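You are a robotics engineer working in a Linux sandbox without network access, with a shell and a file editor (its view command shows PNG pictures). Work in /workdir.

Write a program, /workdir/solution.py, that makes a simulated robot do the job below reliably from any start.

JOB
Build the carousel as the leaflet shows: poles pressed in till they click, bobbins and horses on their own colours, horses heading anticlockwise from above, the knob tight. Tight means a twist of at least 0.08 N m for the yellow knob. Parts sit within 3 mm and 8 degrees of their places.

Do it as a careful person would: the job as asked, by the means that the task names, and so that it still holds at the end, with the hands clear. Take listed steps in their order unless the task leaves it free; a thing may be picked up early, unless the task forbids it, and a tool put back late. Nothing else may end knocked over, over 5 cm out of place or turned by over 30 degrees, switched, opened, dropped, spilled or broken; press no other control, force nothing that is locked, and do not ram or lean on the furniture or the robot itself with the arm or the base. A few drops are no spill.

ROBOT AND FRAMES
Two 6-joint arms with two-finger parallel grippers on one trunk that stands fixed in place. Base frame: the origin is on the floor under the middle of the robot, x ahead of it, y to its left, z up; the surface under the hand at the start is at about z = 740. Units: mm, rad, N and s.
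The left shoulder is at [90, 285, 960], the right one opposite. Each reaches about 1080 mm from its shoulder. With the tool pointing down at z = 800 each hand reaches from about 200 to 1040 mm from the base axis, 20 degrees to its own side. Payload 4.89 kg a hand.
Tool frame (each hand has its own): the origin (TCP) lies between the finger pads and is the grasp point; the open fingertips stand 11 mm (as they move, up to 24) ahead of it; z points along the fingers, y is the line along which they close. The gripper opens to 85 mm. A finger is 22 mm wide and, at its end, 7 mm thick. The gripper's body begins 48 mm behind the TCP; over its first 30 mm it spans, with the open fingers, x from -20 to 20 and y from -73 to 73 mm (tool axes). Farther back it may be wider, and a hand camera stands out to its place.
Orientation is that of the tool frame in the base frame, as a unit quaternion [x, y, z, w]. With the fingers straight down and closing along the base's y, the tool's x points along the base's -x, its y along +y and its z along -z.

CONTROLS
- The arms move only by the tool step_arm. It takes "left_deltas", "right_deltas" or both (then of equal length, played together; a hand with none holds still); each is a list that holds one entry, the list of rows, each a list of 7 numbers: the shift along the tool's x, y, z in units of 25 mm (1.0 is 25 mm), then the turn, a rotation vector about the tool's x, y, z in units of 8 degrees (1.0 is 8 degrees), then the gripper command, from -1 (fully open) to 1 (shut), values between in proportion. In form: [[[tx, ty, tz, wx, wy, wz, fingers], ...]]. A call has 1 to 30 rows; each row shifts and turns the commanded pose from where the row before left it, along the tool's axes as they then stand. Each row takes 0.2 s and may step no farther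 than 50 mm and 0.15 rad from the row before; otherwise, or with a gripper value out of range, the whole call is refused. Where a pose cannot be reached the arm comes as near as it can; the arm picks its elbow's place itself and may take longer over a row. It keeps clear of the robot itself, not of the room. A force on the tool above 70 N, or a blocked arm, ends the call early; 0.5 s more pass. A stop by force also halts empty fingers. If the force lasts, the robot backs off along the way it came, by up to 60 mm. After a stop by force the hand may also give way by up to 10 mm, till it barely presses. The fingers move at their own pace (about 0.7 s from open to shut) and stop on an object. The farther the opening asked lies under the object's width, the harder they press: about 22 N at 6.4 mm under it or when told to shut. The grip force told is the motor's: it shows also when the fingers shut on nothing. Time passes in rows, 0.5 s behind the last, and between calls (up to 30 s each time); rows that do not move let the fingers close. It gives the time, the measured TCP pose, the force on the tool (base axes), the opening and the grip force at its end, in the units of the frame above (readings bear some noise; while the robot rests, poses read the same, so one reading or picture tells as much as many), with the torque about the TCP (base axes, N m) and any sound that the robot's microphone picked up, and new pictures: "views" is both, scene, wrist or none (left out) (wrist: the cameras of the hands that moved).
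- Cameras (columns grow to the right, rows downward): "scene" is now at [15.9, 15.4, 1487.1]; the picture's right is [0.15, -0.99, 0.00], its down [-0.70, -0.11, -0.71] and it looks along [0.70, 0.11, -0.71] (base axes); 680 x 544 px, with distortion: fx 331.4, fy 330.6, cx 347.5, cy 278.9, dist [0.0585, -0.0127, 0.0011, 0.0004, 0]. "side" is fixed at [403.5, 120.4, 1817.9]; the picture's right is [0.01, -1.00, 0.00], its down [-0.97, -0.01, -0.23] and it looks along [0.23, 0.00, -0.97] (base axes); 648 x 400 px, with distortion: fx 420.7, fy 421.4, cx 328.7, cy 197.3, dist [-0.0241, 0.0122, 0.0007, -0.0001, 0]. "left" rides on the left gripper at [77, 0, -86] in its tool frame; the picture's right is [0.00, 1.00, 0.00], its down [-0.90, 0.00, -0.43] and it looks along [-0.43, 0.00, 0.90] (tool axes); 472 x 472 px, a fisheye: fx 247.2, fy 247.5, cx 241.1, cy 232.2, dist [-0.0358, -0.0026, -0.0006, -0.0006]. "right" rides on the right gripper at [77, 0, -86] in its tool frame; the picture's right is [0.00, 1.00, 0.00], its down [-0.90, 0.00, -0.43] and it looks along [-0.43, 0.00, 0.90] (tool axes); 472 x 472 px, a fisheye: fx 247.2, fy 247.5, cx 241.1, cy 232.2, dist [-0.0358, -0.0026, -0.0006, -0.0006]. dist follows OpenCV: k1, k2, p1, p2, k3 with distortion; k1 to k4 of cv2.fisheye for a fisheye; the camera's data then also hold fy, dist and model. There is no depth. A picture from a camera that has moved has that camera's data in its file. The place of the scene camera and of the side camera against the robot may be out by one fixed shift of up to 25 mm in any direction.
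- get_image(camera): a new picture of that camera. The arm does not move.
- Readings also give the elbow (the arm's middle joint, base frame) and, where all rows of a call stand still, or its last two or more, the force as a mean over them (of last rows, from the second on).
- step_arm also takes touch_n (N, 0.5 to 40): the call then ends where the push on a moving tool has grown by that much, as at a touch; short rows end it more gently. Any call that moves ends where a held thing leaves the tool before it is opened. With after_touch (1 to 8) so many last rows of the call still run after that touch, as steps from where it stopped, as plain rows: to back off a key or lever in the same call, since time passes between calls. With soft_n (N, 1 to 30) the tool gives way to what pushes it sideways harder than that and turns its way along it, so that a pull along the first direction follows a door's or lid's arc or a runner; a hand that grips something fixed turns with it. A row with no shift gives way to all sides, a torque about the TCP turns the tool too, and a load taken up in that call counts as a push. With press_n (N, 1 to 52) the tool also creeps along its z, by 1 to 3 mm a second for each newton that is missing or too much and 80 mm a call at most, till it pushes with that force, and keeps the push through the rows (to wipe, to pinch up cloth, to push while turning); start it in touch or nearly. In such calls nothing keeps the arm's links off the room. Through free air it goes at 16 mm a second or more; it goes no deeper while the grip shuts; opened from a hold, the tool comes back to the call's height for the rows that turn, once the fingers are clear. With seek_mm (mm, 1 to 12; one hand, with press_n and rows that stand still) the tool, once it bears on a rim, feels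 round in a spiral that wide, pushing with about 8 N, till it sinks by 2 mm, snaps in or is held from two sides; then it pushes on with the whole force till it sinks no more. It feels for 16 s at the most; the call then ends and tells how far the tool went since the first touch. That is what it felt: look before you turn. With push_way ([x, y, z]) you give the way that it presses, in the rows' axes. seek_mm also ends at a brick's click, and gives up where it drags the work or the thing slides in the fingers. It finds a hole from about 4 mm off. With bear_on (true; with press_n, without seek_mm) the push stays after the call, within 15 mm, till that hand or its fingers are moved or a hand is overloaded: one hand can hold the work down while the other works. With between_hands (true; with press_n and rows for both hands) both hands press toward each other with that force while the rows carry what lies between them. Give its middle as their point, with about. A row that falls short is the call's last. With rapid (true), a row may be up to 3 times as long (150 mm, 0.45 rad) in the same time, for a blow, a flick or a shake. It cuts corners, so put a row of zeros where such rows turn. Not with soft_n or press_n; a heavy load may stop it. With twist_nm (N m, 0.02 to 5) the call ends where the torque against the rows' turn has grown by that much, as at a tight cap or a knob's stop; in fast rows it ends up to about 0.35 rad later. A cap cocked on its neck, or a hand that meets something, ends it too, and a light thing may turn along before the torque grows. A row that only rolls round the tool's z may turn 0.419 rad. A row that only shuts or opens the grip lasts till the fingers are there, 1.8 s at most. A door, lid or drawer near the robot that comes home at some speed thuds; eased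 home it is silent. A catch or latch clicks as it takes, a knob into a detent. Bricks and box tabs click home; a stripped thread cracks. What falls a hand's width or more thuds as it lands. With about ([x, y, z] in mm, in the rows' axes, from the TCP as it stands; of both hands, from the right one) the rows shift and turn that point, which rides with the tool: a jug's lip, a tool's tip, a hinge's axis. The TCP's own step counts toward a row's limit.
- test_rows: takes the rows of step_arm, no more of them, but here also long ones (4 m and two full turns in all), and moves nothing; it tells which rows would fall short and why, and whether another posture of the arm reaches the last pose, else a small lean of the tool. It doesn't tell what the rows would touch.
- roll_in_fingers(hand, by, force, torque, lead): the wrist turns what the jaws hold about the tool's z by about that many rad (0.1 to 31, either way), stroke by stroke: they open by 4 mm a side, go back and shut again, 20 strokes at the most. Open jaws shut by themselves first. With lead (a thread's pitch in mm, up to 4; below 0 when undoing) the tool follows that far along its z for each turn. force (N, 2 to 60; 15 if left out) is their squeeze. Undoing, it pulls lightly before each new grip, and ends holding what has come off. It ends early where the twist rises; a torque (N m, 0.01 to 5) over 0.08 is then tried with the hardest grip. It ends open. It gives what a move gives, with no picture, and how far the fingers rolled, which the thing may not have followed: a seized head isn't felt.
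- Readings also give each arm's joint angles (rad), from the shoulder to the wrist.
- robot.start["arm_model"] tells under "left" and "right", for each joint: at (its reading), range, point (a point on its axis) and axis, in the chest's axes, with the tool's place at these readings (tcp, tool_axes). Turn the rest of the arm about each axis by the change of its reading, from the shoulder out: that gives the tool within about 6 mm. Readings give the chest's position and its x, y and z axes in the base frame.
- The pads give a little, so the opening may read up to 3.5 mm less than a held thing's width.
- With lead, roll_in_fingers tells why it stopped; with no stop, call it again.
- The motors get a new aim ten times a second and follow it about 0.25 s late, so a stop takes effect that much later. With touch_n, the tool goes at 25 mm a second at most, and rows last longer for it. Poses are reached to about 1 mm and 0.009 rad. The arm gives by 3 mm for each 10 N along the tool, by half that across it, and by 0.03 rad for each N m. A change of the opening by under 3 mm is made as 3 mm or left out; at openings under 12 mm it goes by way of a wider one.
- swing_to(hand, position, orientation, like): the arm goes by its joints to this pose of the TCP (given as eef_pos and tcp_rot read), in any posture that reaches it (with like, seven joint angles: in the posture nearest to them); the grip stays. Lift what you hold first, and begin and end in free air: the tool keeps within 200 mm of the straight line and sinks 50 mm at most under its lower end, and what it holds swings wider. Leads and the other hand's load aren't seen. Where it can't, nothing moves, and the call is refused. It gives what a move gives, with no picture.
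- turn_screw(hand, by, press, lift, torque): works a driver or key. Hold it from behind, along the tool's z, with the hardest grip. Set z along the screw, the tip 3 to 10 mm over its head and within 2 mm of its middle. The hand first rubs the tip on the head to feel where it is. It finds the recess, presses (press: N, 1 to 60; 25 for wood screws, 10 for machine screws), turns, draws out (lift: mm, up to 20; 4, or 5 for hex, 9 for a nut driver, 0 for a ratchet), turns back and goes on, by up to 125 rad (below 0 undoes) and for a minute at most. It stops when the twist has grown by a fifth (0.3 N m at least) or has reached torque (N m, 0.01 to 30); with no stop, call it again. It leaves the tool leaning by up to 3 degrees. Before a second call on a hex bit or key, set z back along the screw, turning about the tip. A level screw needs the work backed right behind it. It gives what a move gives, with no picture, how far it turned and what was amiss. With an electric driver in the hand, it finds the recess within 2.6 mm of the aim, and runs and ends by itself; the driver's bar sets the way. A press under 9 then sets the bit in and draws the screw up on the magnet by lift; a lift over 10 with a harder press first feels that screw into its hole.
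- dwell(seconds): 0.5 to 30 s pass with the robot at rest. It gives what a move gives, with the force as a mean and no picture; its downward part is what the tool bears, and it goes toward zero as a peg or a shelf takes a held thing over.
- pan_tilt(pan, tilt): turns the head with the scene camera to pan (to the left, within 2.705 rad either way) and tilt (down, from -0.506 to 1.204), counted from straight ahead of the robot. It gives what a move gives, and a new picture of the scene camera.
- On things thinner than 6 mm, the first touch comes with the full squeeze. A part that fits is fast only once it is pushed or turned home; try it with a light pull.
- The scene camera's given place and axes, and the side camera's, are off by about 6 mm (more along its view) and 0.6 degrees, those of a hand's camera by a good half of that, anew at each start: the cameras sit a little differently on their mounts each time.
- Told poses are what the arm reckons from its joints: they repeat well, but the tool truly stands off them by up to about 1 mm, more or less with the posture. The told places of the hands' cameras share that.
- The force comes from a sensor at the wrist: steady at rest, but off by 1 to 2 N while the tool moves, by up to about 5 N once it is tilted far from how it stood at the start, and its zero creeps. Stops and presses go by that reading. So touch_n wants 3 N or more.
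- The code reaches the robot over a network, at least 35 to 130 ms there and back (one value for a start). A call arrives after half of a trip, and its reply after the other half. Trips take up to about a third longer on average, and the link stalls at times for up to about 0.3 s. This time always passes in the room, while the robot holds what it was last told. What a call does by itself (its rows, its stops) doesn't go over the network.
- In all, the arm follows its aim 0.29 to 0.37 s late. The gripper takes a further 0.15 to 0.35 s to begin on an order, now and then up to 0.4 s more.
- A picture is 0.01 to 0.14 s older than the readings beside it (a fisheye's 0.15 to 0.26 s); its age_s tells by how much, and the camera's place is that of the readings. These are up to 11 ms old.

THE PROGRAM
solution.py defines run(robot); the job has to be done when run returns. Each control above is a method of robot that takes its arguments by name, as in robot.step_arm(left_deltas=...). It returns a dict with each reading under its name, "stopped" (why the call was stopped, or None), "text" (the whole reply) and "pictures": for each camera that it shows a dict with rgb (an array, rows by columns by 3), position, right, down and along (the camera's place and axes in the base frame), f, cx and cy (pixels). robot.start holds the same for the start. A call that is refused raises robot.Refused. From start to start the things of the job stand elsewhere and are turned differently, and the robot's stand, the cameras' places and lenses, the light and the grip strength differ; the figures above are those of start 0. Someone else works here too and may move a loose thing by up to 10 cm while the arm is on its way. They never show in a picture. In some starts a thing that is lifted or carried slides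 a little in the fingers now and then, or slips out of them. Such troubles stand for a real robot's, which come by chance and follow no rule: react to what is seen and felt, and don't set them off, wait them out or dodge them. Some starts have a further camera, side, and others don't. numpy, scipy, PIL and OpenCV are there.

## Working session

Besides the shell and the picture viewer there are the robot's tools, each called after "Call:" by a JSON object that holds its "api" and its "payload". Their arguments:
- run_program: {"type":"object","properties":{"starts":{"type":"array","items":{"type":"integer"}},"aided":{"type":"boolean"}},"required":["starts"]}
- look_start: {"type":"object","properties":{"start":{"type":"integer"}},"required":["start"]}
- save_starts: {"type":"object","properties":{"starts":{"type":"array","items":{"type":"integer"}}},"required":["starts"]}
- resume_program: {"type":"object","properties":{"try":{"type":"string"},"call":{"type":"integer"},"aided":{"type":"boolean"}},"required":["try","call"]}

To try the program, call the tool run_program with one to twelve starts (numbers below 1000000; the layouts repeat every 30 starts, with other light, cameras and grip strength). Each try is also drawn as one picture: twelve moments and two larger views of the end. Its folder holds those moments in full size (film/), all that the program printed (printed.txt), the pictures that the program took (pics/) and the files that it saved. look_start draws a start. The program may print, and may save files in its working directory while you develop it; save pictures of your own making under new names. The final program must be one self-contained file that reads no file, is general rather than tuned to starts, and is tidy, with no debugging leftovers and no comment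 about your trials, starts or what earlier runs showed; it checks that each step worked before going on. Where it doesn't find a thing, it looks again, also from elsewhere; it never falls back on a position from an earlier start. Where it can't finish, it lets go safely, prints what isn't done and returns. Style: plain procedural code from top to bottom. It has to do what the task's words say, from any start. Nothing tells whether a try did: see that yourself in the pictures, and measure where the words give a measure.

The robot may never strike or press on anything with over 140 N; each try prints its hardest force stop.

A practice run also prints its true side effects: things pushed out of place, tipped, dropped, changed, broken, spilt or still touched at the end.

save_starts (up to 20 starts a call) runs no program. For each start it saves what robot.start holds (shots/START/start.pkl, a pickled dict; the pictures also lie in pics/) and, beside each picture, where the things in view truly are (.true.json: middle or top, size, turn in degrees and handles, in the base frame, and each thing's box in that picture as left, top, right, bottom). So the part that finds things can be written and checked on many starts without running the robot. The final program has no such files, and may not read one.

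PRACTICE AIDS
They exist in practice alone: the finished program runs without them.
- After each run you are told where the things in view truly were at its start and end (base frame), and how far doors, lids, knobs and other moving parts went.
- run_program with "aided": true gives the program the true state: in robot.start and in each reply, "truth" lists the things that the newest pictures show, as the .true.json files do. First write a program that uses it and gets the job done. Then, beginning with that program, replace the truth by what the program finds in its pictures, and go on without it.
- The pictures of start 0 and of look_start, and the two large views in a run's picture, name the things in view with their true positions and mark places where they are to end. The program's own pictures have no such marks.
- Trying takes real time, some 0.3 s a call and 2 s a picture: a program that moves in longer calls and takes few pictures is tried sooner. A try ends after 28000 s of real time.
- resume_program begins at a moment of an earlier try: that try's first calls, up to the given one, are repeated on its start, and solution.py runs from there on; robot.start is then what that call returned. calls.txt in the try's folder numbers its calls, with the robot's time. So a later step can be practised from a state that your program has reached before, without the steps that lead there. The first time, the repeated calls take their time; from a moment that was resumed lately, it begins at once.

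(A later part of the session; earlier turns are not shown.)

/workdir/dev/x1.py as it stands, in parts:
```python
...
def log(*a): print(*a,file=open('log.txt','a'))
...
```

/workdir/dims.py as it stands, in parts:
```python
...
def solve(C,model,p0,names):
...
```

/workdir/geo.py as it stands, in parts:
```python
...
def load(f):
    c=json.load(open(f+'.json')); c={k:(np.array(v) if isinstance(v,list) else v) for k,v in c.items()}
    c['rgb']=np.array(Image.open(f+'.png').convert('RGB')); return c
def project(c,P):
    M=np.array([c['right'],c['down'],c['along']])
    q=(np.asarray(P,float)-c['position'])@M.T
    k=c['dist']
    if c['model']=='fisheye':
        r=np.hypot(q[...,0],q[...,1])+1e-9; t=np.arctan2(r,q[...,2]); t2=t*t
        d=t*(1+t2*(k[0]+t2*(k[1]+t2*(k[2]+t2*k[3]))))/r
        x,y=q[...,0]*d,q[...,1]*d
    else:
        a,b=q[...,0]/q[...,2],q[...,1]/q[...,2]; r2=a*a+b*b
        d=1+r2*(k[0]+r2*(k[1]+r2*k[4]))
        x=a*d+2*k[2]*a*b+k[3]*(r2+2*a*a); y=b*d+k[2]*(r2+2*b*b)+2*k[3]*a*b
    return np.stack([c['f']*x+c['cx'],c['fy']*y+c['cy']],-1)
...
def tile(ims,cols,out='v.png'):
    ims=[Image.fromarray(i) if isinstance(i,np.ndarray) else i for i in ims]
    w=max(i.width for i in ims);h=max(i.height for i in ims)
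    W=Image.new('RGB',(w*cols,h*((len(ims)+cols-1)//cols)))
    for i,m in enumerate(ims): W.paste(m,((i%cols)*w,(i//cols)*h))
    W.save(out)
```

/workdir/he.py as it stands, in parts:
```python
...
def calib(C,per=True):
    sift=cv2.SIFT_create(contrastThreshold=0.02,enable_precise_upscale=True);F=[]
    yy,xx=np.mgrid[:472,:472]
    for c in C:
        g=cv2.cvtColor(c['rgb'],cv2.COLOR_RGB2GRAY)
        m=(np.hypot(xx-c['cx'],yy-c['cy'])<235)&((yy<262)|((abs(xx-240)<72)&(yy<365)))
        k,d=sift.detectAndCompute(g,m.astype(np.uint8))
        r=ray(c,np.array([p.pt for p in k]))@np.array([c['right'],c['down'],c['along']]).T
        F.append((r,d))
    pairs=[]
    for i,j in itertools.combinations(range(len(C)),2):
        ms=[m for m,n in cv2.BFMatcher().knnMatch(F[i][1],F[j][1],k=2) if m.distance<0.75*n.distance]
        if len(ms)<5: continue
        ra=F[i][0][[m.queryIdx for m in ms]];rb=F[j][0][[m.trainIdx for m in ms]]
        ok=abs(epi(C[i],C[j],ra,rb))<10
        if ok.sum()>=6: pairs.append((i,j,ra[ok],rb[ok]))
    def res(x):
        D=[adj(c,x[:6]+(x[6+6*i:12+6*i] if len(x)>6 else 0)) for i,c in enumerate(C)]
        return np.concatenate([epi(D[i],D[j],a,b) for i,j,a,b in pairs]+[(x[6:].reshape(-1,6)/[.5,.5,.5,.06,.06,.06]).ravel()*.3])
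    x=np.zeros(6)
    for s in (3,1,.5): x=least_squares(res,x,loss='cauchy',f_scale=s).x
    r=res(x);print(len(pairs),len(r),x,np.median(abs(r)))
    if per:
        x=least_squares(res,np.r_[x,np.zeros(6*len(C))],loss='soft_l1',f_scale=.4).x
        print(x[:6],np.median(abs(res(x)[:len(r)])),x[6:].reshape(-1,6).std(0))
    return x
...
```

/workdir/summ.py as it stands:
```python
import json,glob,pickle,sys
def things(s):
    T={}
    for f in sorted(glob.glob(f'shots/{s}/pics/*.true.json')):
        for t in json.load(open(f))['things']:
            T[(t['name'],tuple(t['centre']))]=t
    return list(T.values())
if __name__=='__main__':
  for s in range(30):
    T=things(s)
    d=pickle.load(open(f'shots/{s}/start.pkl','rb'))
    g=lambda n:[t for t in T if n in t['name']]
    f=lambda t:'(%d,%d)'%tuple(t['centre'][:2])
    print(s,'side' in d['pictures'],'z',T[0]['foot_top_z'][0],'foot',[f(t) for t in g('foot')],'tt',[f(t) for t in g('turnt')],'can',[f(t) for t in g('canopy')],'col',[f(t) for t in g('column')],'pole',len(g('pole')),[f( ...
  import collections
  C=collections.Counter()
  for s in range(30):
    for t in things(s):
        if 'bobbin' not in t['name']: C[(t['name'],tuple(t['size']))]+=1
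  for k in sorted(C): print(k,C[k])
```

```bash
cd /workdir; mkdir -p src; cat > src/1_base.py <<'E'
"""Builds the toy carousel: turntable, column, poles, bobbins, horses, canopy, knob.

Every thing on the table, and the hand itself, is modelled as a few convex solids. The same models
serve to find the things in pictures, to measure their places and to keep the arms clear of them.
Lengths are in mm; a pose is a 4 x 4 matrix in the base frame unless its name says otherwise.
"""
import functools
import itertools

import cv2
import numpy as np
from numpy.linalg import inv, norm
from scipy.ndimage import gaussian_filter1d
from scipy.spatial import ConvexHull
from scipy.spatial.transform import Rotation

TABLE = 740.0
SIDE = {"left": 1, "right": -1}
BOBBIN_HEIGHT = {"red": 20.0, "green": 25.5, "orange": 31.0, "purple": 36.5, "yellow": 42.0}
SOCKET_CIRCLE = 70.0
SOCKET_TOP = 26.0
POLE_LENGTH = 122.0
AXLE_TOP = 225.5

# Range of hue (degrees) and least saturation, in a picture balanced on the grey table.
HUES = {"red": (-20, 12, 0.28), "orange": (12, 35, 0.40), "wood": (24, 52, 0.22),
        "yellow": (40, 72, 0.33), "green": (92, 148, 0.22), "teal": (160, 194, 0.25),
        "blue": (205, 242, 0.28), "purple": (248, 300, 0.22)}
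ALIKE = {"orange": ("wood",), "yellow": ("wood",), "wood": ("orange", "yellow")}

THINGS = []     # all that is known to stand on the table, sit on the carousel or lie in a hand
STATE = {}      # the robot, its last readings, what each hand was last told, the cameras' corrections


# ---------------------------------------------------------------- poses

def shift(x, y, z):
    pose = np.eye(4)
    pose[:3, 3] = x, y, z
    return pose


def turn(x, y, z):
    """A turn by a rotation vector in degrees."""
    pose = np.eye(4)
    pose[:3, :3] = cv2.Rodrigues(np.radians([x, y, z]))[0]
    return pose


def twist(six):
    return shift(*six[:3]) @ turn(*six[3:])


def apply(pose, points):
    return np.asarray(points, float) @ pose[:3, :3].T + pose[:3, 3]


def raised(pose, height):
    return shift(0, 0, height) @ pose


def turn_vector(pose):
    return np.degrees(Rotation.from_matrix(pose[:3, :3]).as_rotvec())


def heading(pose):
    return np.degrees(np.arctan2(pose[1, 0], pose[0, 0]))


def lean(pose):
    return np.degrees(np.arccos(np.clip(pose[2, 2], -1, 1)))


def upright(pose):
    return shift(*pose[:3, 3]) @ turn(0, 0, heading(pose))


def apart(a, b):
    """The level distance between two poses."""
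    return norm(a[:2, 3] - b[:2, 3])


def wrap(degrees):
    return (degrees + 180) % 360 - 180


# ---------------------------------------------------------------- models

def solid(colour, corners, spacing=2.5):
    """A convex piece. Each edge sample holds its place, its direction and its two faces' normals."""
    corners = np.array(corners, float)
    hull = ConvexHull(corners)
    normals = hull.equations[:, :3]
    edges = []
    for face, others in enumerate(hull.neighbors):
        for k, other in enumerate(others):
            if face < other and normals[face] @ normals[other] < 0.99995:
                a, b = corners[np.delete(hull.simplices[face], k)]
                count = max(1, round(norm(b - a) / spacing))
                edges += [[a + (b - a) * (i + 0.5) / count, (b - a) / norm(b - a), normals[face], normals[other]]
                          for i in range(count)]
    faces = corners[hull.simplices]
    areas = norm(np.cross(faces[:, 1] - faces[:, 0], faces[:, 2] - faces[:, 0]), axis=1) / 2
    chance = np.random.default_rng(0)
    drawn = faces[chance.choice(len(faces), int(areas.sum() / spacing ** 2 / 5), p=areas / areas.sum())]
    skin = np.einsum("nk,nkj->nj", chance.dirichlet([1, 1, 1], len(drawn)), drawn)
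    centre = corners.mean(0)
    return {"colour": colour, "corners": corners, "planes": np.unique(hull.equations.round(5), axis=0),
            "edges": np.array(edges), "skin": skin, "centre": centre,
            "radius": norm(corners - centre, axis=1).max()}


def circle(radius, z, x=0.0, y=0.0, count=24):
    angles = np.arange(count) * 2 * np.pi / count
    return np.c_[x + radius * np.cos(angles), y + radius * np.sin(angles), np.full(count, z)]


def turned(colour, profile, x=0.0, y=0.0):
    """A round solid from (radius, height) pairs."""
    count = 72 if profile[0][0] > 50 else 24
    return solid(colour, np.vstack([circle(r, z, x, y, count) for r, z in profile]))


def slab(colour, outline, thickness, spacing=2.5):
    """A flat solid from an outline of (x, z) pairs."""
    return solid(colour, [(x, s * thickness / 2, z) for x, z in outline for s in (-1, 1)], spacing)


def hole(radius, z, x=0.0, y=0.0, facing=1):
    """Edge samples for the rim of a hole."""
    inward = -circle(1, 0)
    up = np.array([0, 0, facing])
    return np.stack([circle(radius, z, x, y), np.cross(inward, up), up + 0.01 * inward, 0.01 * inward - up], 1)


def outside(piece, points):
    """How far points lie outside a solid (never more than the true distance)."""
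    return (points @ piece["planes"][:, :3].T + piece["planes"][:, 3]).max(-1)


def shape(solids, holes=()):
    edges = list(holes)
    for piece in solids:
        keep = np.ones(len(piece["edges"]), bool)
        for other in solids:
            if other is not piece and other["colour"] == piece["colour"]:
                keep &= outside(other, piece["edges"][:, 0]) > 0.1
        edges.append(piece["edges"][keep])
    cloud = np.vstack([part for s in solids for part in (s["corners"], s["edges"][:, 0], s["skin"])])
    cloud = cloud[np.unique((cloud / 4).round(), axis=0, return_index=True)[1]]
    return {"solids": solids, "edges": np.vstack(edges), "cloud": cloud,
            "corners": np.vstack([s["corners"] for s in solids]), "middle": (cloud.min(0) + cloud.max(0)) / 2}


def socket_place(index):
    return turn(0, 0, 72 * index) @ shift(SOCKET_CIRCLE, 0, 0)


def turntable_shape(colours=()):
    solids = [turned("wood", [(97.8, 0), (97.8, 12)]), turned("wood", [(18.8, 12), (18.8, 36)])]
    holes = [hole(6.5, 36)]
    for index, colour in enumerate(colours):
        x, y = socket_place(index)[:2, 3]
        solids.append(turned(colour, [(13, 12), (13, SOCKET_TOP)], x, y))
        holes.append(hole(6.7, SOCKET_TOP, x, y))
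    return shape(solids, holes)


def tube_shape(colour, radius, height):
    return shape([turned(colour, [(radius, 0), (radius, height)])], [hole(6.7, height), hole(6.7, 0, facing=-1)])


def horse_shape(colour):
    """The bore is the z axis and the horse heads along x."""
    return shape([slab(colour, [(-26, 14), (25.5, 14), (26.5, 22), (25, 36), (-20, 36), (-26, 31)], 20),
                  slab(colour, [(14.5, 14), (16, 0), (24, 0), (25.5, 14)], 20),
                  slab(colour, [(-14.5, 14), (-18, 0), (-26.5, 0), (-26, 14)], 20),
                  slab(colour, [(12.5, 36), (16, 52), (19, 57), (22, 58), (27.5, 47), (26, 36)], 17),
                  slab(colour, [(22, 55), (26, 56.5), (38.5, 47), (36, 42), (26, 45.5)], 17),
                  slab("white", [(-26, 33), (-31.5, 30), (-33.5, 14), (-26, 21)], 5.5)], [hole(6.8, 36)])


def canopy_shape():
    solids = [turned("white", [(17, 29), (17, 52)])]
    rings = [circle(r, z, count=72) for r, z in ((97.9, 0), (97.9, 7), (16, 30))]
    for stripe in range(12):
        sector = np.arange(6 * stripe, 6 * stripe + 7) % 72
        corners = np.vstack([ring[sector] for ring in rings] + [[0, 0, 0], [0, 0, 30]])
        solids.append(solid("white" if stripe % 2 else "red", corners, 4))
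    return shape(solids, [hole(6.4, 52)])


def new_thing(kind, colour, model):
    """A thing is "unseen", "loose", "held" or "mounted"."""
    name = f"{colour} {kind}" if kind in ("bobbin", "horse") else kind
    thing = {"kind": kind, "colour": colour, "name": name, "shape": model, "pose": np.eye(4), "state": "unseen"}
    THINGS.append(thing)
    return thing


def list_things():
    """Large things come first, so that they are known when the small ones are looked for."""
    THINGS.clear()
    new_thing("foot", "blue", shape([turned("blue", [(85, 0), (85, 15.5), (82.5, 18)]),
                                     turned("white", [(22, 18), (22, 20)]),
                                     turned("wood", [(6, 20), (6, 211), (4.5, 213.5)]),
                                     turned("steel", [(3.8, 213.5), (3.8, AXLE_TOP)])]))
    new_thing("canopy", "red", canopy_shape())
    new_thing("turntable", "wood", turntable_shape())
    new_thing("leaflet", "white", shape([slab("white", [(0, 0), (150, 261), (152, 260), (2, 0)], 426, 8)]))
    new_thing("rack", "wood", shape([slab("wood", [(-95, 0), (95, 0), (95, 4), (-95, 4)], 60),
                                     slab("wood", [(-95, 4), (95, 4), (95, 30), (-95, 30)], 40)]))
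    new_thing("column", "teal", tube_shape("teal", 18, 104))
    for colour in BOBBIN_HEIGHT:
        new_thing("horse", colour, horse_shape(colour))
    new_thing("knob", "yellow", shape([turned("yellow", [(14.7, 0), (14.7, 19.5), (5.5, 30.5)])],
                                      [hole(4.3, 0, facing=-1)]))
    for colour, height in BOBBIN_HEIGHT.items():
        new_thing("bobbin", colour, tube_shape(colour, 11, height))
    for slot in range(5):
        new_thing("pole", "white", shape([turned("white", [(5.9, 0), (5.9, POLE_LENGTH)])]))["slot"] = slot


def the(name):
    return next(thing for thing in THINGS if thing["name"] == name)


def standing(but=()):
    """The things whose places are known and that no hand holds."""
    return [t for t in THINGS if t["state"] in ("loose", "mounted") and not any(t is b for b in but)]


def middle(thing):
    return apply(thing["pose"], thing["shape"]["middle"])


def fingertip(opening):
    """How far the fingertips stand ahead of the TCP."""
    return np.sqrt(57.15 ** 2 - (opening / 2 - 4.9) ** 2) - 32.7


@functools.lru_cache(None)
def hand_shape(opening):
    """The gripper with its camera, in the tool frame."""
    pad, tip = opening / 2, fingertip(opening)
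    knuckle_y, knuckle_z = np.interp(opening, [0, 42, 85], [54.5, 59, 62]), np.interp(opening, [0, 85], [-60, -84])
    finger = [(11, [(pad, tip), (pad + 7, tip), (pad + 14.5, tip - 7), (pad + 14.5, tip - 40), (pad, tip - 40)]),
              (13.5, [(pad + 1, tip - 38), (pad + 14, tip - 38), (pad + 28, tip - 44), (pad + 31, tip - 50),
                      (knuckle_y + 6, knuckle_z + 2), (knuckle_y + 5, knuckle_z - 5), (35, -92)]),
              (19.5, [(pad + 1, tip - 39), (pad + 14, tip - 40), (pad + 14, tip - 48), (19, -88), (7, -84)])]
    solids = [solid("black", [(x, side * y, z) for y, z in outline for x in (-half, half)], 6)
              for half, outline in finger for side in (-1, 1)]
    palm = [(15, 27, -48), (20, 42, -78), (30, 38, -100)]
    solids.append(solid("black", [(a * x, b * y, z) for x, y, z in palm for a in (-1, 1) for b in (-1, 1)], 6))
    solids.append(solid("black", np.vstack([circle(39.5, z, count=12) for z in (-98, -200)]), 20))
    solids.append(slab("black", [(-56, -82), (-20, -82), (-20, -122), (-56, -122)], 36, 20))
    camera = [slab("black", [(63, -93), (89, -82), (101, -105), (76, -117)], 28, 20),
              slab("black", [(35, -112), (70, -100), (76, -114), (35, -130)], 20, 20)]
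    return {"solids": solids, "camera": camera}
E
cat > src/2_vision.py <<'E'


# ---------------------------------------------------------------- pictures

def eye(picture):
    """The camera's pose: the told one with the correction found for its mount."""
    return picture["told"] @ STATE["mount"][picture["camera"]]


def project(picture, points):
    local = apply(inv(eye(picture)), points)
    x, y, z = local[..., 0], local[..., 1], local[..., 2]
    k = picture["dist"]
    if picture["model"] == "fisheye":
        r = np.hypot(x, y) + 1e-9
        angle = np.minimum(np.arctan2(r, z), 1.5)
        scale = angle * np.polyval([k[3], k[2], k[1], k[0], 1], angle ** 2) / r
        u, v = x * scale, y * scale
    else:
        depth = np.maximum(z, np.hypot(x, y) / 1.6 + 1e-9)
        x, y = x / depth, y / depth
        r2 = x * x + y * y
        scale = np.polyval([k[4], k[1], k[0], 1], r2)
        u = x * scale + 2 * k[2] * x * y + k[3] * (r2 + 2 * x * x)
        v = y * scale + k[2] * (r2 + 2 * y * y) + 2 * k[3] * x * y
    return np.stack([picture["f"] * u + picture["cx"], picture["fy"] * v + picture["cy"]], -1)


def sample(image, pixels):
    """An image's values at a two-dimensional array of pixel places; zero beyond its border."""
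    pixels = pixels.astype(np.float32)
    return cv2.remap(image.astype(np.float32, copy=False), pixels[..., 0], pixels[..., 1], cv2.INTER_LINEAR)


def paint(mask, pixels):
    cv2.fillConvexPoly(mask, cv2.convexHull((pixels * 16).round().astype(np.int32)), 1, shift=4)


def outline_points(piece):
    return np.vstack([piece["corners"], piece["edges"][::1 + len(piece["edges"]) // 80, 0]])


def grown(mask, pixels):
    return cv2.dilate(mask.astype(np.uint8), np.ones((2 * pixels + 1, 2 * pixels + 1), np.uint8)) > 0


def table_grid(height, step=4):
    x, y = np.mgrid[260:1160:step, -780:780:step]
    return np.stack([x, y, np.full(x.shape, TABLE + height)], -1)


def prepare(camera, raw, blockers):
    """Adds to a picture its camera's pose, the pixels not covered by the hand, and balanced colours."""
    picture = dict(raw, camera=camera, blockers=blockers, told=np.eye(4))
    axes = np.array([raw["right"], raw["down"], raw["along"]]).T
    picture["told"][:3] = np.c_[Rotation.from_matrix(axes).as_matrix(), raw["position"]]
    rgb = raw["rgb"].astype(np.float32)
    rows, columns = np.indices(rgb.shape[:2])
    covered = np.ones(rgb.shape[:2], np.uint8)
    covered[1:-1, 1:-1] = 0
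    if raw["model"] == "fisheye":
        covered[np.hypot(columns - raw["cx"], rows - raw["cy"]) > 0.98 * raw["f"]] = 1
    picture["lens"] = ~grown(covered, 2)
    for blocker in blockers[:1]:
        for piece in blocker["shape"]["solids"]:
            paint(covered, project(picture, apply(blocker["pose"], outline_points(piece))))
    picture["open"] = ~grown(covered, 2)
    smooth = cv2.GaussianBlur(rgb, (0, 0), 0.7) + 1
    spots = project(picture, table_grid(0, 12)[16:56, 28:-28])
    seen = sample(smooth, spots)[sample(picture["open"], spots) > 0.99]
    tints = seen / seen.mean(1, keepdims=True)
    if camera not in STATE["tint"]:
        tint = np.median(tints, 0)
        for window in (0.1, 0.04):
            tint = np.median(tints[abs(tints - tint).max(1) < window], 0)
        STATE["tint"][camera] = tint
    grey = seen[abs(tints - STATE["tint"][camera]).max(1, initial=0) < 0.05]
    level = np.median(grey) if len(grey) > 30 else np.median(smooth[picture["open"]])
    picture["hsv"] = cv2.cvtColor(smooth / STATE["tint"][camera] / np.float32(level), cv2.COLOR_RGB2HSV)
    picture["contrast"] = rgb - 0.35 * rgb.mean(2, keepdims=True)
    return picture


def coloured(picture, colour):
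    hue, saturation, value = cv2.split(picture["hsv"])
    if colour == "white":
        return (saturation < 0.16) & (value > 1.12)
    if colour == "grey":
        return (saturation < 0.07) & (value > 0.62)
    low, high, least = HUES[colour]
    return ((hue - low) % 360 < high - low) & (saturation > least) & (saturation * value > 0.09)


def hidden(points, viewpoint, things, margin=-0.3):
    """Which points have one of the things, grown by the margin, between them and the viewpoint."""
    result = np.zeros(len(points), bool)
    for thing in things:
        back = inv(thing["pose"])
        start, ends = apply(back, viewpoint), apply(back, points)
        rays = ends - start
        for piece in thing["shape"]["solids"]:
            along = np.clip(rays @ (piece["centre"] - start) / (rays ** 2).sum(1), 0, 1)
            near = norm(start + along[:, None] * rays - piece["centre"], axis=1) < piece["radius"] + 3
            if near.any():
                normals, offsets = piece["planes"][:, :3], piece["planes"][:, 3] - margin
                a, b = normals @ start + offsets, ends[near] @ normals.T + offsets
                crossing = a / np.where(a == b, 1e-9, a - b)
                enter = np.where(a > 0, np.where(b > 0, 2, crossing), 0).max(1)
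                leave = np.where((a <= 0) & (b > 0), crossing, 1).min(1)
                result[near] |= enter < leave
    return result


# ---------------------------------------------------------------- finding things by their colour

def colour_views(thing, pictures):
    """For each picture: the pixels of the thing's colour, and those where nothing else can be taken for it."""
    alike = (thing["colour"],) + ALIKE.get(thing["colour"], ())
    views = []
    for picture in pictures:
        taken = np.zeros(picture["open"].shape, np.uint8)
        for other in standing([thing]) + picture["blockers"][1:]:
            for piece in other["shape"]["solids"] if other["shape"] is not thing["shape"] else ():
                if piece["colour"] in alike or other["kind"] == "leaflet" or other["state"] == "held":
                    paint(taken, project(picture, apply(other["pose"], outline_points(piece))))
        usable = picture["open"] & ~grown(taken, 2)
        views.append((picture, coloured(picture, thing["colour"]) & usable, usable))
    return views


def overlap(thing, pose, views):
    """How well the thing at this pose covers the pixels of its colour there, from 0 to 1."""
    pieces = [outline_points(s) for s in thing["shape"]["solids"] if s["colour"] == thing["colour"]]
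    points, cuts = apply(pose, np.vstack(pieces)), np.cumsum([len(p) for p in pieces])[:-1]
    both, either = 0, 25
    for picture, mask, usable in views:
        pixels = project(picture, points)
        border = 4 + 0.15 * np.ptp(pixels, axis=0).min()
        low = np.maximum(pixels.min(0) - border, 0).astype(int)
        high = np.minimum(pixels.max(0) + border + 1, mask.shape[::-1]).astype(int)
        if (high > low).all():
            window = np.s_[low[1]:high[1], low[0]:high[0]]
            drawn = np.zeros(mask[window].shape, np.uint8)
            for part in np.split(pixels - low, cuts):
                paint(drawn, part)
            both += np.count_nonzero(drawn & mask[window])
            either += np.count_nonzero(drawn & usable[window] | mask[window])
    return both / either


def slide_to_best(thing, pose, views, steps):
    """Shifts and turns a pose on the table for as long as the overlap grows."""
    best = overlap(thing, pose, views)
    degrees_per_mm = 115 / np.ptp(thing["shape"]["corners"], axis=0).max()
    for step in steps:
        for _ in range(12):
            before = best
            for x, y, angle in np.vstack([np.eye(3), -np.eye(3)]) * step:
                pivot = shift(*apply(pose, thing["shape"]["middle"]))
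                trial = pivot @ shift(x, y, 0) @ turn(0, 0, angle * degrees_per_mm) @ inv(pivot) @ pose
                score = overlap(thing, trial, views)
                if score > best + 1e-3:
                    best, pose = score, trial
            if best == before:
                break
    return best, pose


def mosaic(views, height):
    """The share of the views in which each spot of a level plane shows the colour."""
    grid = table_grid(height)
    hits, seen = 0, 0
    for picture, mask, usable in views:
        spots = project(picture, grid)
        hits, seen = hits + sample(mask, spots), seen + sample(usable, spots)
    return hits / (seen + 0.3)


def find_table(pictures):
    """Marks the spots of the grid that belong to the grey table, not to its neighbours."""
    grey = mosaic([(p, coloured(p, "grey") & p["open"], p["open"]) for p in pictures], 0) > 0.45
    grey = cv2.morphologyEx(grey.astype(np.uint8), cv2.MORPH_OPEN, np.ones((7, 7), np.uint8))
    _, labels, stats, _ = cv2.connectedComponentsWithStats(grey)
    large = [i for i in range(1, len(stats)) if stats[i, cv2.CC_STAT_AREA] > 0.2 * stats[1:, cv2.CC_STAT_AREA].max()]
    STATE["table"] = np.zeros_like(grey)
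    paint(STATE["table"], np.argwhere(np.isin(labels, large))[:, ::-1])


def resting(thing, attitude, spot, floor=TABLE):
    """The pose of a thing that rests in this attitude with its middle over the spot."""
    centre = apply(attitude, thing["shape"]["middle"])
    bottom = apply(attitude, thing["shape"]["corners"])[:, 2].min()
    return shift(spot[0] - centre[0], spot[1] - centre[1], floor - bottom) @ attitude


def attitudes(thing):
    """The ways in which a thing may stand upright, as far as they look different."""
    angles = {"horse": range(0, 360, 20), "rack": range(-90, 90, 10), "canopy": range(0, 60, 12),
              "leaflet": range(-40, 41, 10)}.get(thing["kind"], [0])
    return [turn(0, 0, angle) for angle in angles]


def search(thing, pictures, ways):
    """The best overlap and its pose for a thing anywhere on the table, in one of these attitudes."""
    views = colour_views(thing, pictures)
    size = np.ptp(apply(ways[0], thing["shape"]["corners"]), axis=0)
    height = 15 if thing["kind"] == "foot" else size[2] / 2
    heat = cv2.GaussianBlur(mosaic(views, height), (0, 0), np.sqrt(size[0] * size[1]) / 14) * STATE["table"]
    grid, least = table_grid(height), 0.3 * heat.max()
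    found = [(0.0, thing["pose"])]
    for _ in range(4):
        if heat.max() <= max(least, 0.02):
            break
        spot = grid[np.unravel_index(heat.argmax(), heat.shape)]
        heat[norm(grid - spot, axis=2) < 15 + size[:2].max() / 2] = 0
        clear = [v for v in views if not hidden(spot[None], eye(v[0])[:3, 3], standing([thing]))[0]]
        starts = sorted((resting(thing, way, spot) for way in ways), key=lambda p: -overlap(thing, p, clear))
        steps = [step for step in (32, 16, 8, 4, 2) if step <= max(4, size[:2].max() / 10)]
        found += [slide_to_best(thing, pose, clear, steps) for pose in starts[:1 + len(starts) // 6]]
    return max(found, key=lambda entry: entry[0])


def read_sockets(pictures):
    """Finds how the turntable is turned and in which order its sockets are coloured."""
    turntable = the("turntable")
    centre = shift(*turntable["pose"][:3, 3])
    band = apply(centre, np.stack([circle(SOCKET_CIRCLE + r, SOCKET_TOP - 3, count=360) for r in range(-10, 11, 2)]))
    angles = {}
    for colour in BOBBIN_HEIGHT:
        share = 0
        for picture in pictures:
            hue, saturation, _ = cv2.split(picture["hsv"])
            unlike_wood = (abs(hue - 37) > 8) | (saturation > 0.68)
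            share += sample(coloured(picture, colour) & unlike_wood & picture["open"], project(picture, band)).mean(0)
        angles[colour] = gaussian_filter1d(share, 7, mode="wrap").argmax()
    order = sorted(angles, key=angles.get)
    starts = np.array([angles[colour] - 72 * index for index, colour in enumerate(order)])
    if np.ptp(starts) > 20:
        return False
    turntable.update(shape=turntable_shape(order), sockets=order, pose=centre @ turn(0, 0, starts.mean()))
    return True


# ---------------------------------------------------------------- measuring things by their edges

def edge_profiles(things, picture, span):
    """For the visible edge points: place, pixels across the edge per mm, whether it is a contour, and
    the picture's edge strength at each half pixel across it."""
    viewpoint = eye(picture)[:3, 3]
    chosen = []
    for thing in things:
        edges = thing["shape"]["edges"] @ thing["pose"][:3, :3].T
        edges[:, 0] += thing["pose"][:3, 3]
        facing = np.einsum("nkj,nj->nk", edges[:, 2:], viewpoint - edges[:, 0]) > 0
        sharp = (edges[:, 2] * edges[:, 3]).sum(1) < 0.3
        contour = facing[:, 0] != facing[:, 1]
        chosen.append((edges[contour | sharp & facing.all(1)], contour[contour | sharp & facing.all(1)]))
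    edges, contour = (np.concatenate(column) for column in zip(*chosen))
    points = edges[:, 0]
    pixels = project(picture, points)
    blockers = [b for b in picture["blockers"] if b["shape"] is not things[0]["shape"]]
    keep = sample(picture["lens"], pixels[None])[0] > 0.99
    keep[keep] = ~hidden(points[keep], viewpoint, blockers, 1.5)
    keep[keep] = ~hidden(points[keep], viewpoint, standing(things) + things)
    if keep.sum() < 6:
        return None
    edges, contour, points, pixels = edges[keep], contour[keep], points[keep], pixels[keep]
    slope = np.stack([project(picture, points + 0.1 * axis) - pixels for axis in np.eye(3)], -1) / 0.1
    along = np.einsum("nij,nj->ni", slope, edges[:, 1])
    along /= norm(along, axis=1, keepdims=True) + 1e-9
    across = along[:, ::-1] * [1, -1]
    across *= np.where(np.einsum("ni,nij,nj->n", across, slope, edges[:, 2] + edges[:, 3]) < 0, -1, 1)[:, None]
    line = pixels[:, None] + across[:, None] * np.arange(-2 * span, 2 * span + 1)[:, None] / 2
    profile = sum(sample(picture["contrast"], line + along[:, None] * side) for side in (-1, 0, 1)) / 3
    strength = 2 * norm(gaussian_filter1d(profile, 1.2, axis=1, order=1, mode="nearest"), axis=2)
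    return points, np.einsum("ni,nij->nj", across, slope), contour, strength


def nearest_edges(strength, window):
    """The offset in pixels of the best edge near each profile's middle, and the weight it deserves."""
    offsets = (np.arange(1, strength.shape[1] - 1) - strength.shape[1] // 2) / 2
    before, here, after = strength[:, :-2], strength[:, 1:-1], strength[:, 2:]
    merit = np.where((here > before) & (here >= after), here, 0) * np.exp(-0.5 * (offsets / window) ** 2)
    rows, best = np.arange(len(strength)), merit.argmax(1)
    a, b, c = before[rows, best], here[rows, best], after[rows, best]
    offset = offsets[best] + np.clip(0.25 * (c - a) / np.maximum(2 * b - a - c, 1e-6), -0.25, 0.25)
    return offset, b ** 2 / (b ** 2 + 5 ** 2) / (1 + (offset / (0.6 * window)) ** 2) ** 2


def twist_slopes(points, slopes, frame):
    """Pixels across each edge for a shift (mm) and a turn (degrees) in the axes of a frame."""
    arms, local = apply(inv(frame), points), slopes @ frame[:3, :3]
    return np.c_[local, np.radians(np.cross(arms, local))]


def fit(things, pictures, spread, frame=None):
    """Moves things as one body till their edges lie on those in the pictures. spread holds the expected
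    errors along and about the frame's axes. Returns the share of the edges that were found."""
    frame = shift(*middle(things[0])) if frame is None else frame
    spread = np.array(spread, float) + 1e-4
    poses = [thing["pose"] for thing in things]
    chance = np.random.default_rng(0)
    six, share = np.zeros(6), 0.0
    for window in (None, 2.0, 1.4, 1.2):
        seen = [edge_profiles(things, picture, 5 if window else 24) for picture in pictures]
        if all(entry is None for entry in seen):
            return 0.0
        points, slopes, contour, strength = (np.concatenate(c) for c in zip(*[e for e in seen if e is not None]))
        slopes = twist_slopes(points, slopes, frame @ shift(*six[:3]))
        if window is None:
            few = chance.permutation(len(points))[:400]
            merit = strength[few] ** 2 / (strength[few] ** 2 + 8 ** 2)
            for scale in (1.3, 0.5, 0.2):
                trials = np.vstack([six, six + chance.normal(size=(1500, 6)) * spread * scale])
                cells = np.clip((2 * slopes[few] @ trials.T + 48.5).astype(int), 0, 96)
                scores = np.take_along_axis(gaussian_filter1d(merit, 0.5 + scale, axis=1), cells, 1).mean(0)
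                six = trials[(scores - 0.004 * ((trials / spread) ** 2).sum(1)).argmax()]
        else:
            offset, weight = nearest_edges(strength, window)
            share = np.mean(weight > 0.15)
            weight *= min(1, 40 * len(pictures) / len(weight)) / 0.3 ** 2
            terms, prior = np.c_[slopes, contour], np.r_[spread, 0.3] ** -2
            six = six + np.linalg.solve(terms.T * weight @ terms + np.diag(prior),
                                        terms.T @ (weight * offset) - prior * np.r_[six, 0])[:6]
        for thing, pose in zip(things, poses):
            thing["pose"] = frame @ twist(six) @ inv(frame) @ pose
    return share


def calibrate(camera, pictures, things):
    """Finds how a hand's camera sits on its mount, from pictures of the same things from several sides."""
    prior = np.r_[[4, 4, 4, 0.5, 0.5, 0.5, 0.3, 1.0], [5, 5, 0.15, 3] * len(things)] ** -2.0
    total = np.zeros(len(prior))
    for window in (3.5, 3.0, 2.5, 2.0, 1.5, 1.2, 1.2):
        matrix, vector = np.diag(prior), -prior * total
        for picture, (index, thing) in itertools.product(pictures, enumerate(things)):
            seen = edge_profiles([thing], picture, 9)
            if seen is not None:
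                points, slopes, contour, strength = seen
                offset, weight = nearest_edges(strength, window)
                weight *= min(1, 60 / len(weight)) * np.mean(weight > 0.15) ** 2 / 0.3 ** 2
                terms = np.zeros((len(points), len(prior)))
                terms[:, :8] = np.c_[-twist_slopes(points, slopes, eye(picture)), contour, slopes[:, 2]]
                own = twist_slopes(points, slopes, shift(*thing["pose"][:3, 3]))
                terms[:, 8 + 4 * index:12 + 4 * index] = own[:, [0, 1, 2, 5]]
                matrix, vector = matrix + terms.T * weight @ terms, vector + terms.T @ (weight * offset)
        change = np.linalg.solve(matrix, vector)
        total += change
        STATE["mount"][camera] = STATE["mount"][camera] @ twist(change[:6])
        for thing, (x, y, z, angle) in zip(things, change[8:].reshape(-1, 4)):
            thing["pose"] = shift(x, y, z + change[7]) @ thing["pose"] @ turn(0, 0, angle)
E
cat > dev/draw.py <<'E'
def draw(picture, things, k=2):
    im=cv2.resize(picture['rgb'],None,fx=k,fy=k,interpolation=cv2.INTER_CUBIC)
    for t in things:
        e=edge_profiles([t],picture,3)
        if e is None: continue
        off,w=nearest_edges(e[3],1.2)
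        for (u,v),ww in zip((project(picture,e[0])+.5)*k-.5,w):
            im[int(np.clip(round(v),0,im.shape[0]-1)),int(np.clip(round(u),0,im.shape[1]-1))]=(0,255,255) if ww>.15 else (255,0,255)
    cs,_=cv2.findContours(picture['open'].astype(np.uint8),cv2.RETR_LIST,cv2.CHAIN_APPROX_SIMPLE)
    cv2.drawContours(im,[(c*k).astype(np.int32) for c in cs],-1,(0,160,0),1)
    return im
E
cat > t1.py <<'E'
import pickle,sys,time
for f in ('src/1_base.py','src/2_vision.py','dev/draw.py'): exec(compile(open(f).read(),f,'exec'))
import geo
from summ import things as truths
np.set_printoptions(precision=1,suppress=True,linewidth=200)
def err(t,TR):
    c=[x for x in TR if t['name'] in x['name']]
    if not c: return ''
    x=min(c,key=lambda x:norm(middle(t)-x['centre']))
    return '%.1f'%norm((middle(t)-x['centre'])[:2])+(' %.0fdeg'%wrap(heading(t['pose'])-x['yaw']) if t['kind']=='horse' else '')
for s in map(int,sys.argv[1:]):
    L=pickle.load(open(f'runs/008_start{s}/log.pkl','rb'));TR=truths(s)
    STATE.update(mount={c:np.eye(4) for c in('left','right','scene')},tint={})
    t0=time.time();list_things();P=[]
    for r in L:
        (cam,raw),=r['pictures'].items();B=[]
        if cam!='scene':
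            T=shift(*r['state'][cam+'_eef_pos']);T[:3,:3]=Rotation.from_quat(r['state'][cam+'_tcp_rot']).as_matrix();B=[dict(shape=hand_shape(85),pose=T)]
        P.append(prepare(cam,raw,B))
    find_table(P);out={}
    for t in THINGS:
        if t['kind']=='pole': continue
        sc,t['pose']=search(t,P,attitudes(t));t['state']='loose'
        if t['kind']=='turntable': print(read_sockets(P),t.get('sockets'))
        out[t['name']]='%.2f %s'%(sc,err(t,TR))
    t1=time.time()
    for cam in SIDE:
        calibrate(cam,[p for p in P if p['camera']==cam],[t for t in standing() if t['kind']!='leaflet']);M=STATE['mount'][cam];print(cam,M[:3,3],turn_vector(M)*10)
    for t in standing():
        q=fit([t],P[1:],[2,2,0,0,0,3]); out[t['name']]+=' > %.2f %s'%(q,err(t,TR))
    print(s,'; '.join(k+' '+v for k,v in out.items()),'time',round(t1-t0),round(time.time()-t1))
    geo.tile([draw(p,standing(),1.5)[:600,:708] if p['camera']!='scene' else draw(p,standing(),1.5)[100:700,150:858] for p in (P[0],P[2],P[3],P[5])],2)
E
python3 t1.py 2 8 13 21 4
```

```text
True ['green', 'purple', 'orange', 'red', 'yellow']
left [-0.7  2.  -2.9] [-2.   2.1  1.7]
right [-1.9 -2.5 -6.2] [-3.4  2.6  0.5]
2 foot 0.83 6.4 > 0.88 4.3; canopy 0.63 3.6 > 0.91 3.8; turntable 0.82 5.7 > 0.91 4.1; leaflet 0.70  > 0.84 ; rack 0.73  > 0.84 ; column 0.75 3.6 > 0.95 3.3; red horse 0.72 5.8 -2deg > 0.75 3.8 -0deg; green horse 0.59 4.5 0deg > 0.78 3.2 0deg; orange horse 0.59 3.6 1deg > 0.86 3.3 1deg; purple horse 0.67 5.8 -0deg > 0.70 3.7 -1deg; yellow horse 0.64 3.2 1deg > 0.81 3.7 1deg; knob 0.71  > 0.92 ; red bobbin 0.63 7.2 > 0.75 4.5; green bobbin 0.55 3.6 > 0.80 3.5; orange bobbin 0.56 2.2 > 0.89 3.4; purple bobbin 0.59 1.4 > 0.82 2.5; yellow bobbin 0.59 3.6 > 0.94 3.7 time 10 8
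True ['purple', 'orange', 'red', 'yellow', 'green']
left [ 2.2 -0.6  1.9] [ 1.1  1.1 -2.2]
right [-1.4  2.  -1.5] [ 1.5 -2.8  1.3]
8 foot 0.80 0.0 > 0.85 0.4; canopy 0.61 2.8 > 0.95 1.5; turntable 0.76 1.4 > 0.89 1.0; leaflet 0.71  > 0.52 ; rack 0.72  > 0.84 ; column 0.77 3.0 > 0.96 0.1; red horse 0.68 5.0 -2deg > 0.74 0.5 -0deg; green horse 0.68 3.2 -0deg > 0.81 0.7 -0deg; orange horse 0.60 3.0 2deg > 0.77 0.8 0deg; purple horse 0.63 2.8 1deg > 0.78 0.5 -0deg; yellow horse 0.66 2.8 4deg > 0.80 0.9 0deg; knob 0.72  > 0.94 ; red bobbin 0.60 2.8 > 0.81 0.9; green bobbin 0.55 2.2 > 0.78 1.0; orange bobbin 0.55 2.2 > 0.87 0.7; purple bobbin 0.51 2.2 > 0.84 0.6; yellow bobbin 0.57 1.0 > 0.90 0.5 time 10 7
True ['orange', 'red', 'yellow', 'green', 'purple']
left [ 1.3  2.8 -2. ] [-1.1 -1.2  0.8]
right [-4.4  1.4 -2.4] [ 2.8  2.6 -5.1]
13 foot 0.81 3.6 > 0.92 5.6; canopy 0.59 5.0 > 0.84 5.3; turntable 0.84 6.1 > 0.88 4.9; leaflet 0.64  > 0.54 ; rack 0.75  > 0.85 ; column 0.73 6.1 > 0.88 5.1; red horse 0.66 4.5 -3deg > 0.80 3.6 -1deg; green horse 0.63 5.8 1deg > 0.75 4.1 -0deg; orange horse 0.70 7.6 1deg > 0.72 4.6 -1deg; purple horse 0.63 6.1 3deg > 0.76 3.8 0deg; yellow horse 0.60 5.1 2deg > 0.75 4.5 1deg; knob 0.67  > 0.92 ; red bobbin 0.58 5.0 > 0.82 6.3; green bobbin 0.58 6.4 > 0.70 6.6; orange bobbin 0.53 4.5 > 0.86 4.6; purple bobbin 0.58 4.2 > 0.77 6.7; yellow bobbin 0.59 6.7 > 0.78 7.9 time 12 8
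True ['red', 'yellow', 'green', 'purple', 'orange']
left [ 1.8  7.8 -4.9] [7.6 0.5 0.7]
right [-1.7  1.8 -0.1] [2.2 1.3 1.3]
21 foot 0.86 2.2 > 0.87 2.6; canopy 0.60 4.2 > 0.82 4.3; turntable 0.87 1.4 > 0.79 1.7; leaflet 0.72  > 0.78 ; rack 0.86  > 0.63 ; column 0.84 1.0 > 0.85 1.2; red horse 0.80 4.1 3deg > 0.79 4.2 1deg; green horse 0.68 2.0 0deg > 0.57 0.8 1deg; orange horse 0.73 3.2 -2deg > 0.70 1.4 -0deg; purple horse 0.73 3.2 2deg > 0.69 2.4 0deg; yellow horse 0.83 3.2 0deg > 0.78 2.2 -0deg; knob 0.76  > 0.66 ; red bobbin 0.74 5.4 > 0.89 5.6; green bobbin 0.66 3.2 > 0.73 3.8; orange bobbin 0.73 3.2 > 0.84 3.4; purple bobbin 0.70 5.8 > 0.85 5.9; yellow bobbin 0.76 2.8 > 0.84 4.5 time 10 8
True ['purple', 'orange', 'red', 'yellow', 'green']
left [-0.3  3.9 -5.2] [ 1.8  2.3 -0. ]
right [ 2.2 -0.7 10.1] [ 2.9 -0.9 -6.3]
4 foot 0.81 4.5 > 0.84 3.1; canopy 0.59 1.4 > 0.85 1.9; turntable 0.82 2.2 > 0.81 1.8; leaflet 0.70  > 0.40 ; rack 0.78  > 0.81 ; column 0.79 1.0 > 0.92 3.0; red horse 0.72 3.6 -2deg > 0.73 3.2 -1deg; green horse 0.69 1.0 2deg > 0.72 3.2 0deg; orange horse 0.70 2.0 3deg > 0.82 3.7 -1deg; purple horse 0.69 2.0 -2deg > 0.61 2.6 -1deg; yellow horse 0.69 2.8 -3deg > 0.83 2.6 -1deg; knob 0.69  > 0.79 ; red bobbin 0.63 4.5 > 0.89 3.0; green bobbin 0.59 3.0 > 0.90 1.3; orange bobbin 0.66 2.2 > 0.75 0.2; purple bobbin 0.65 5.0 > 0.83 2.1; yellow bobbin 0.68 5.1 > 0.84 1.8 time 8 6
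```

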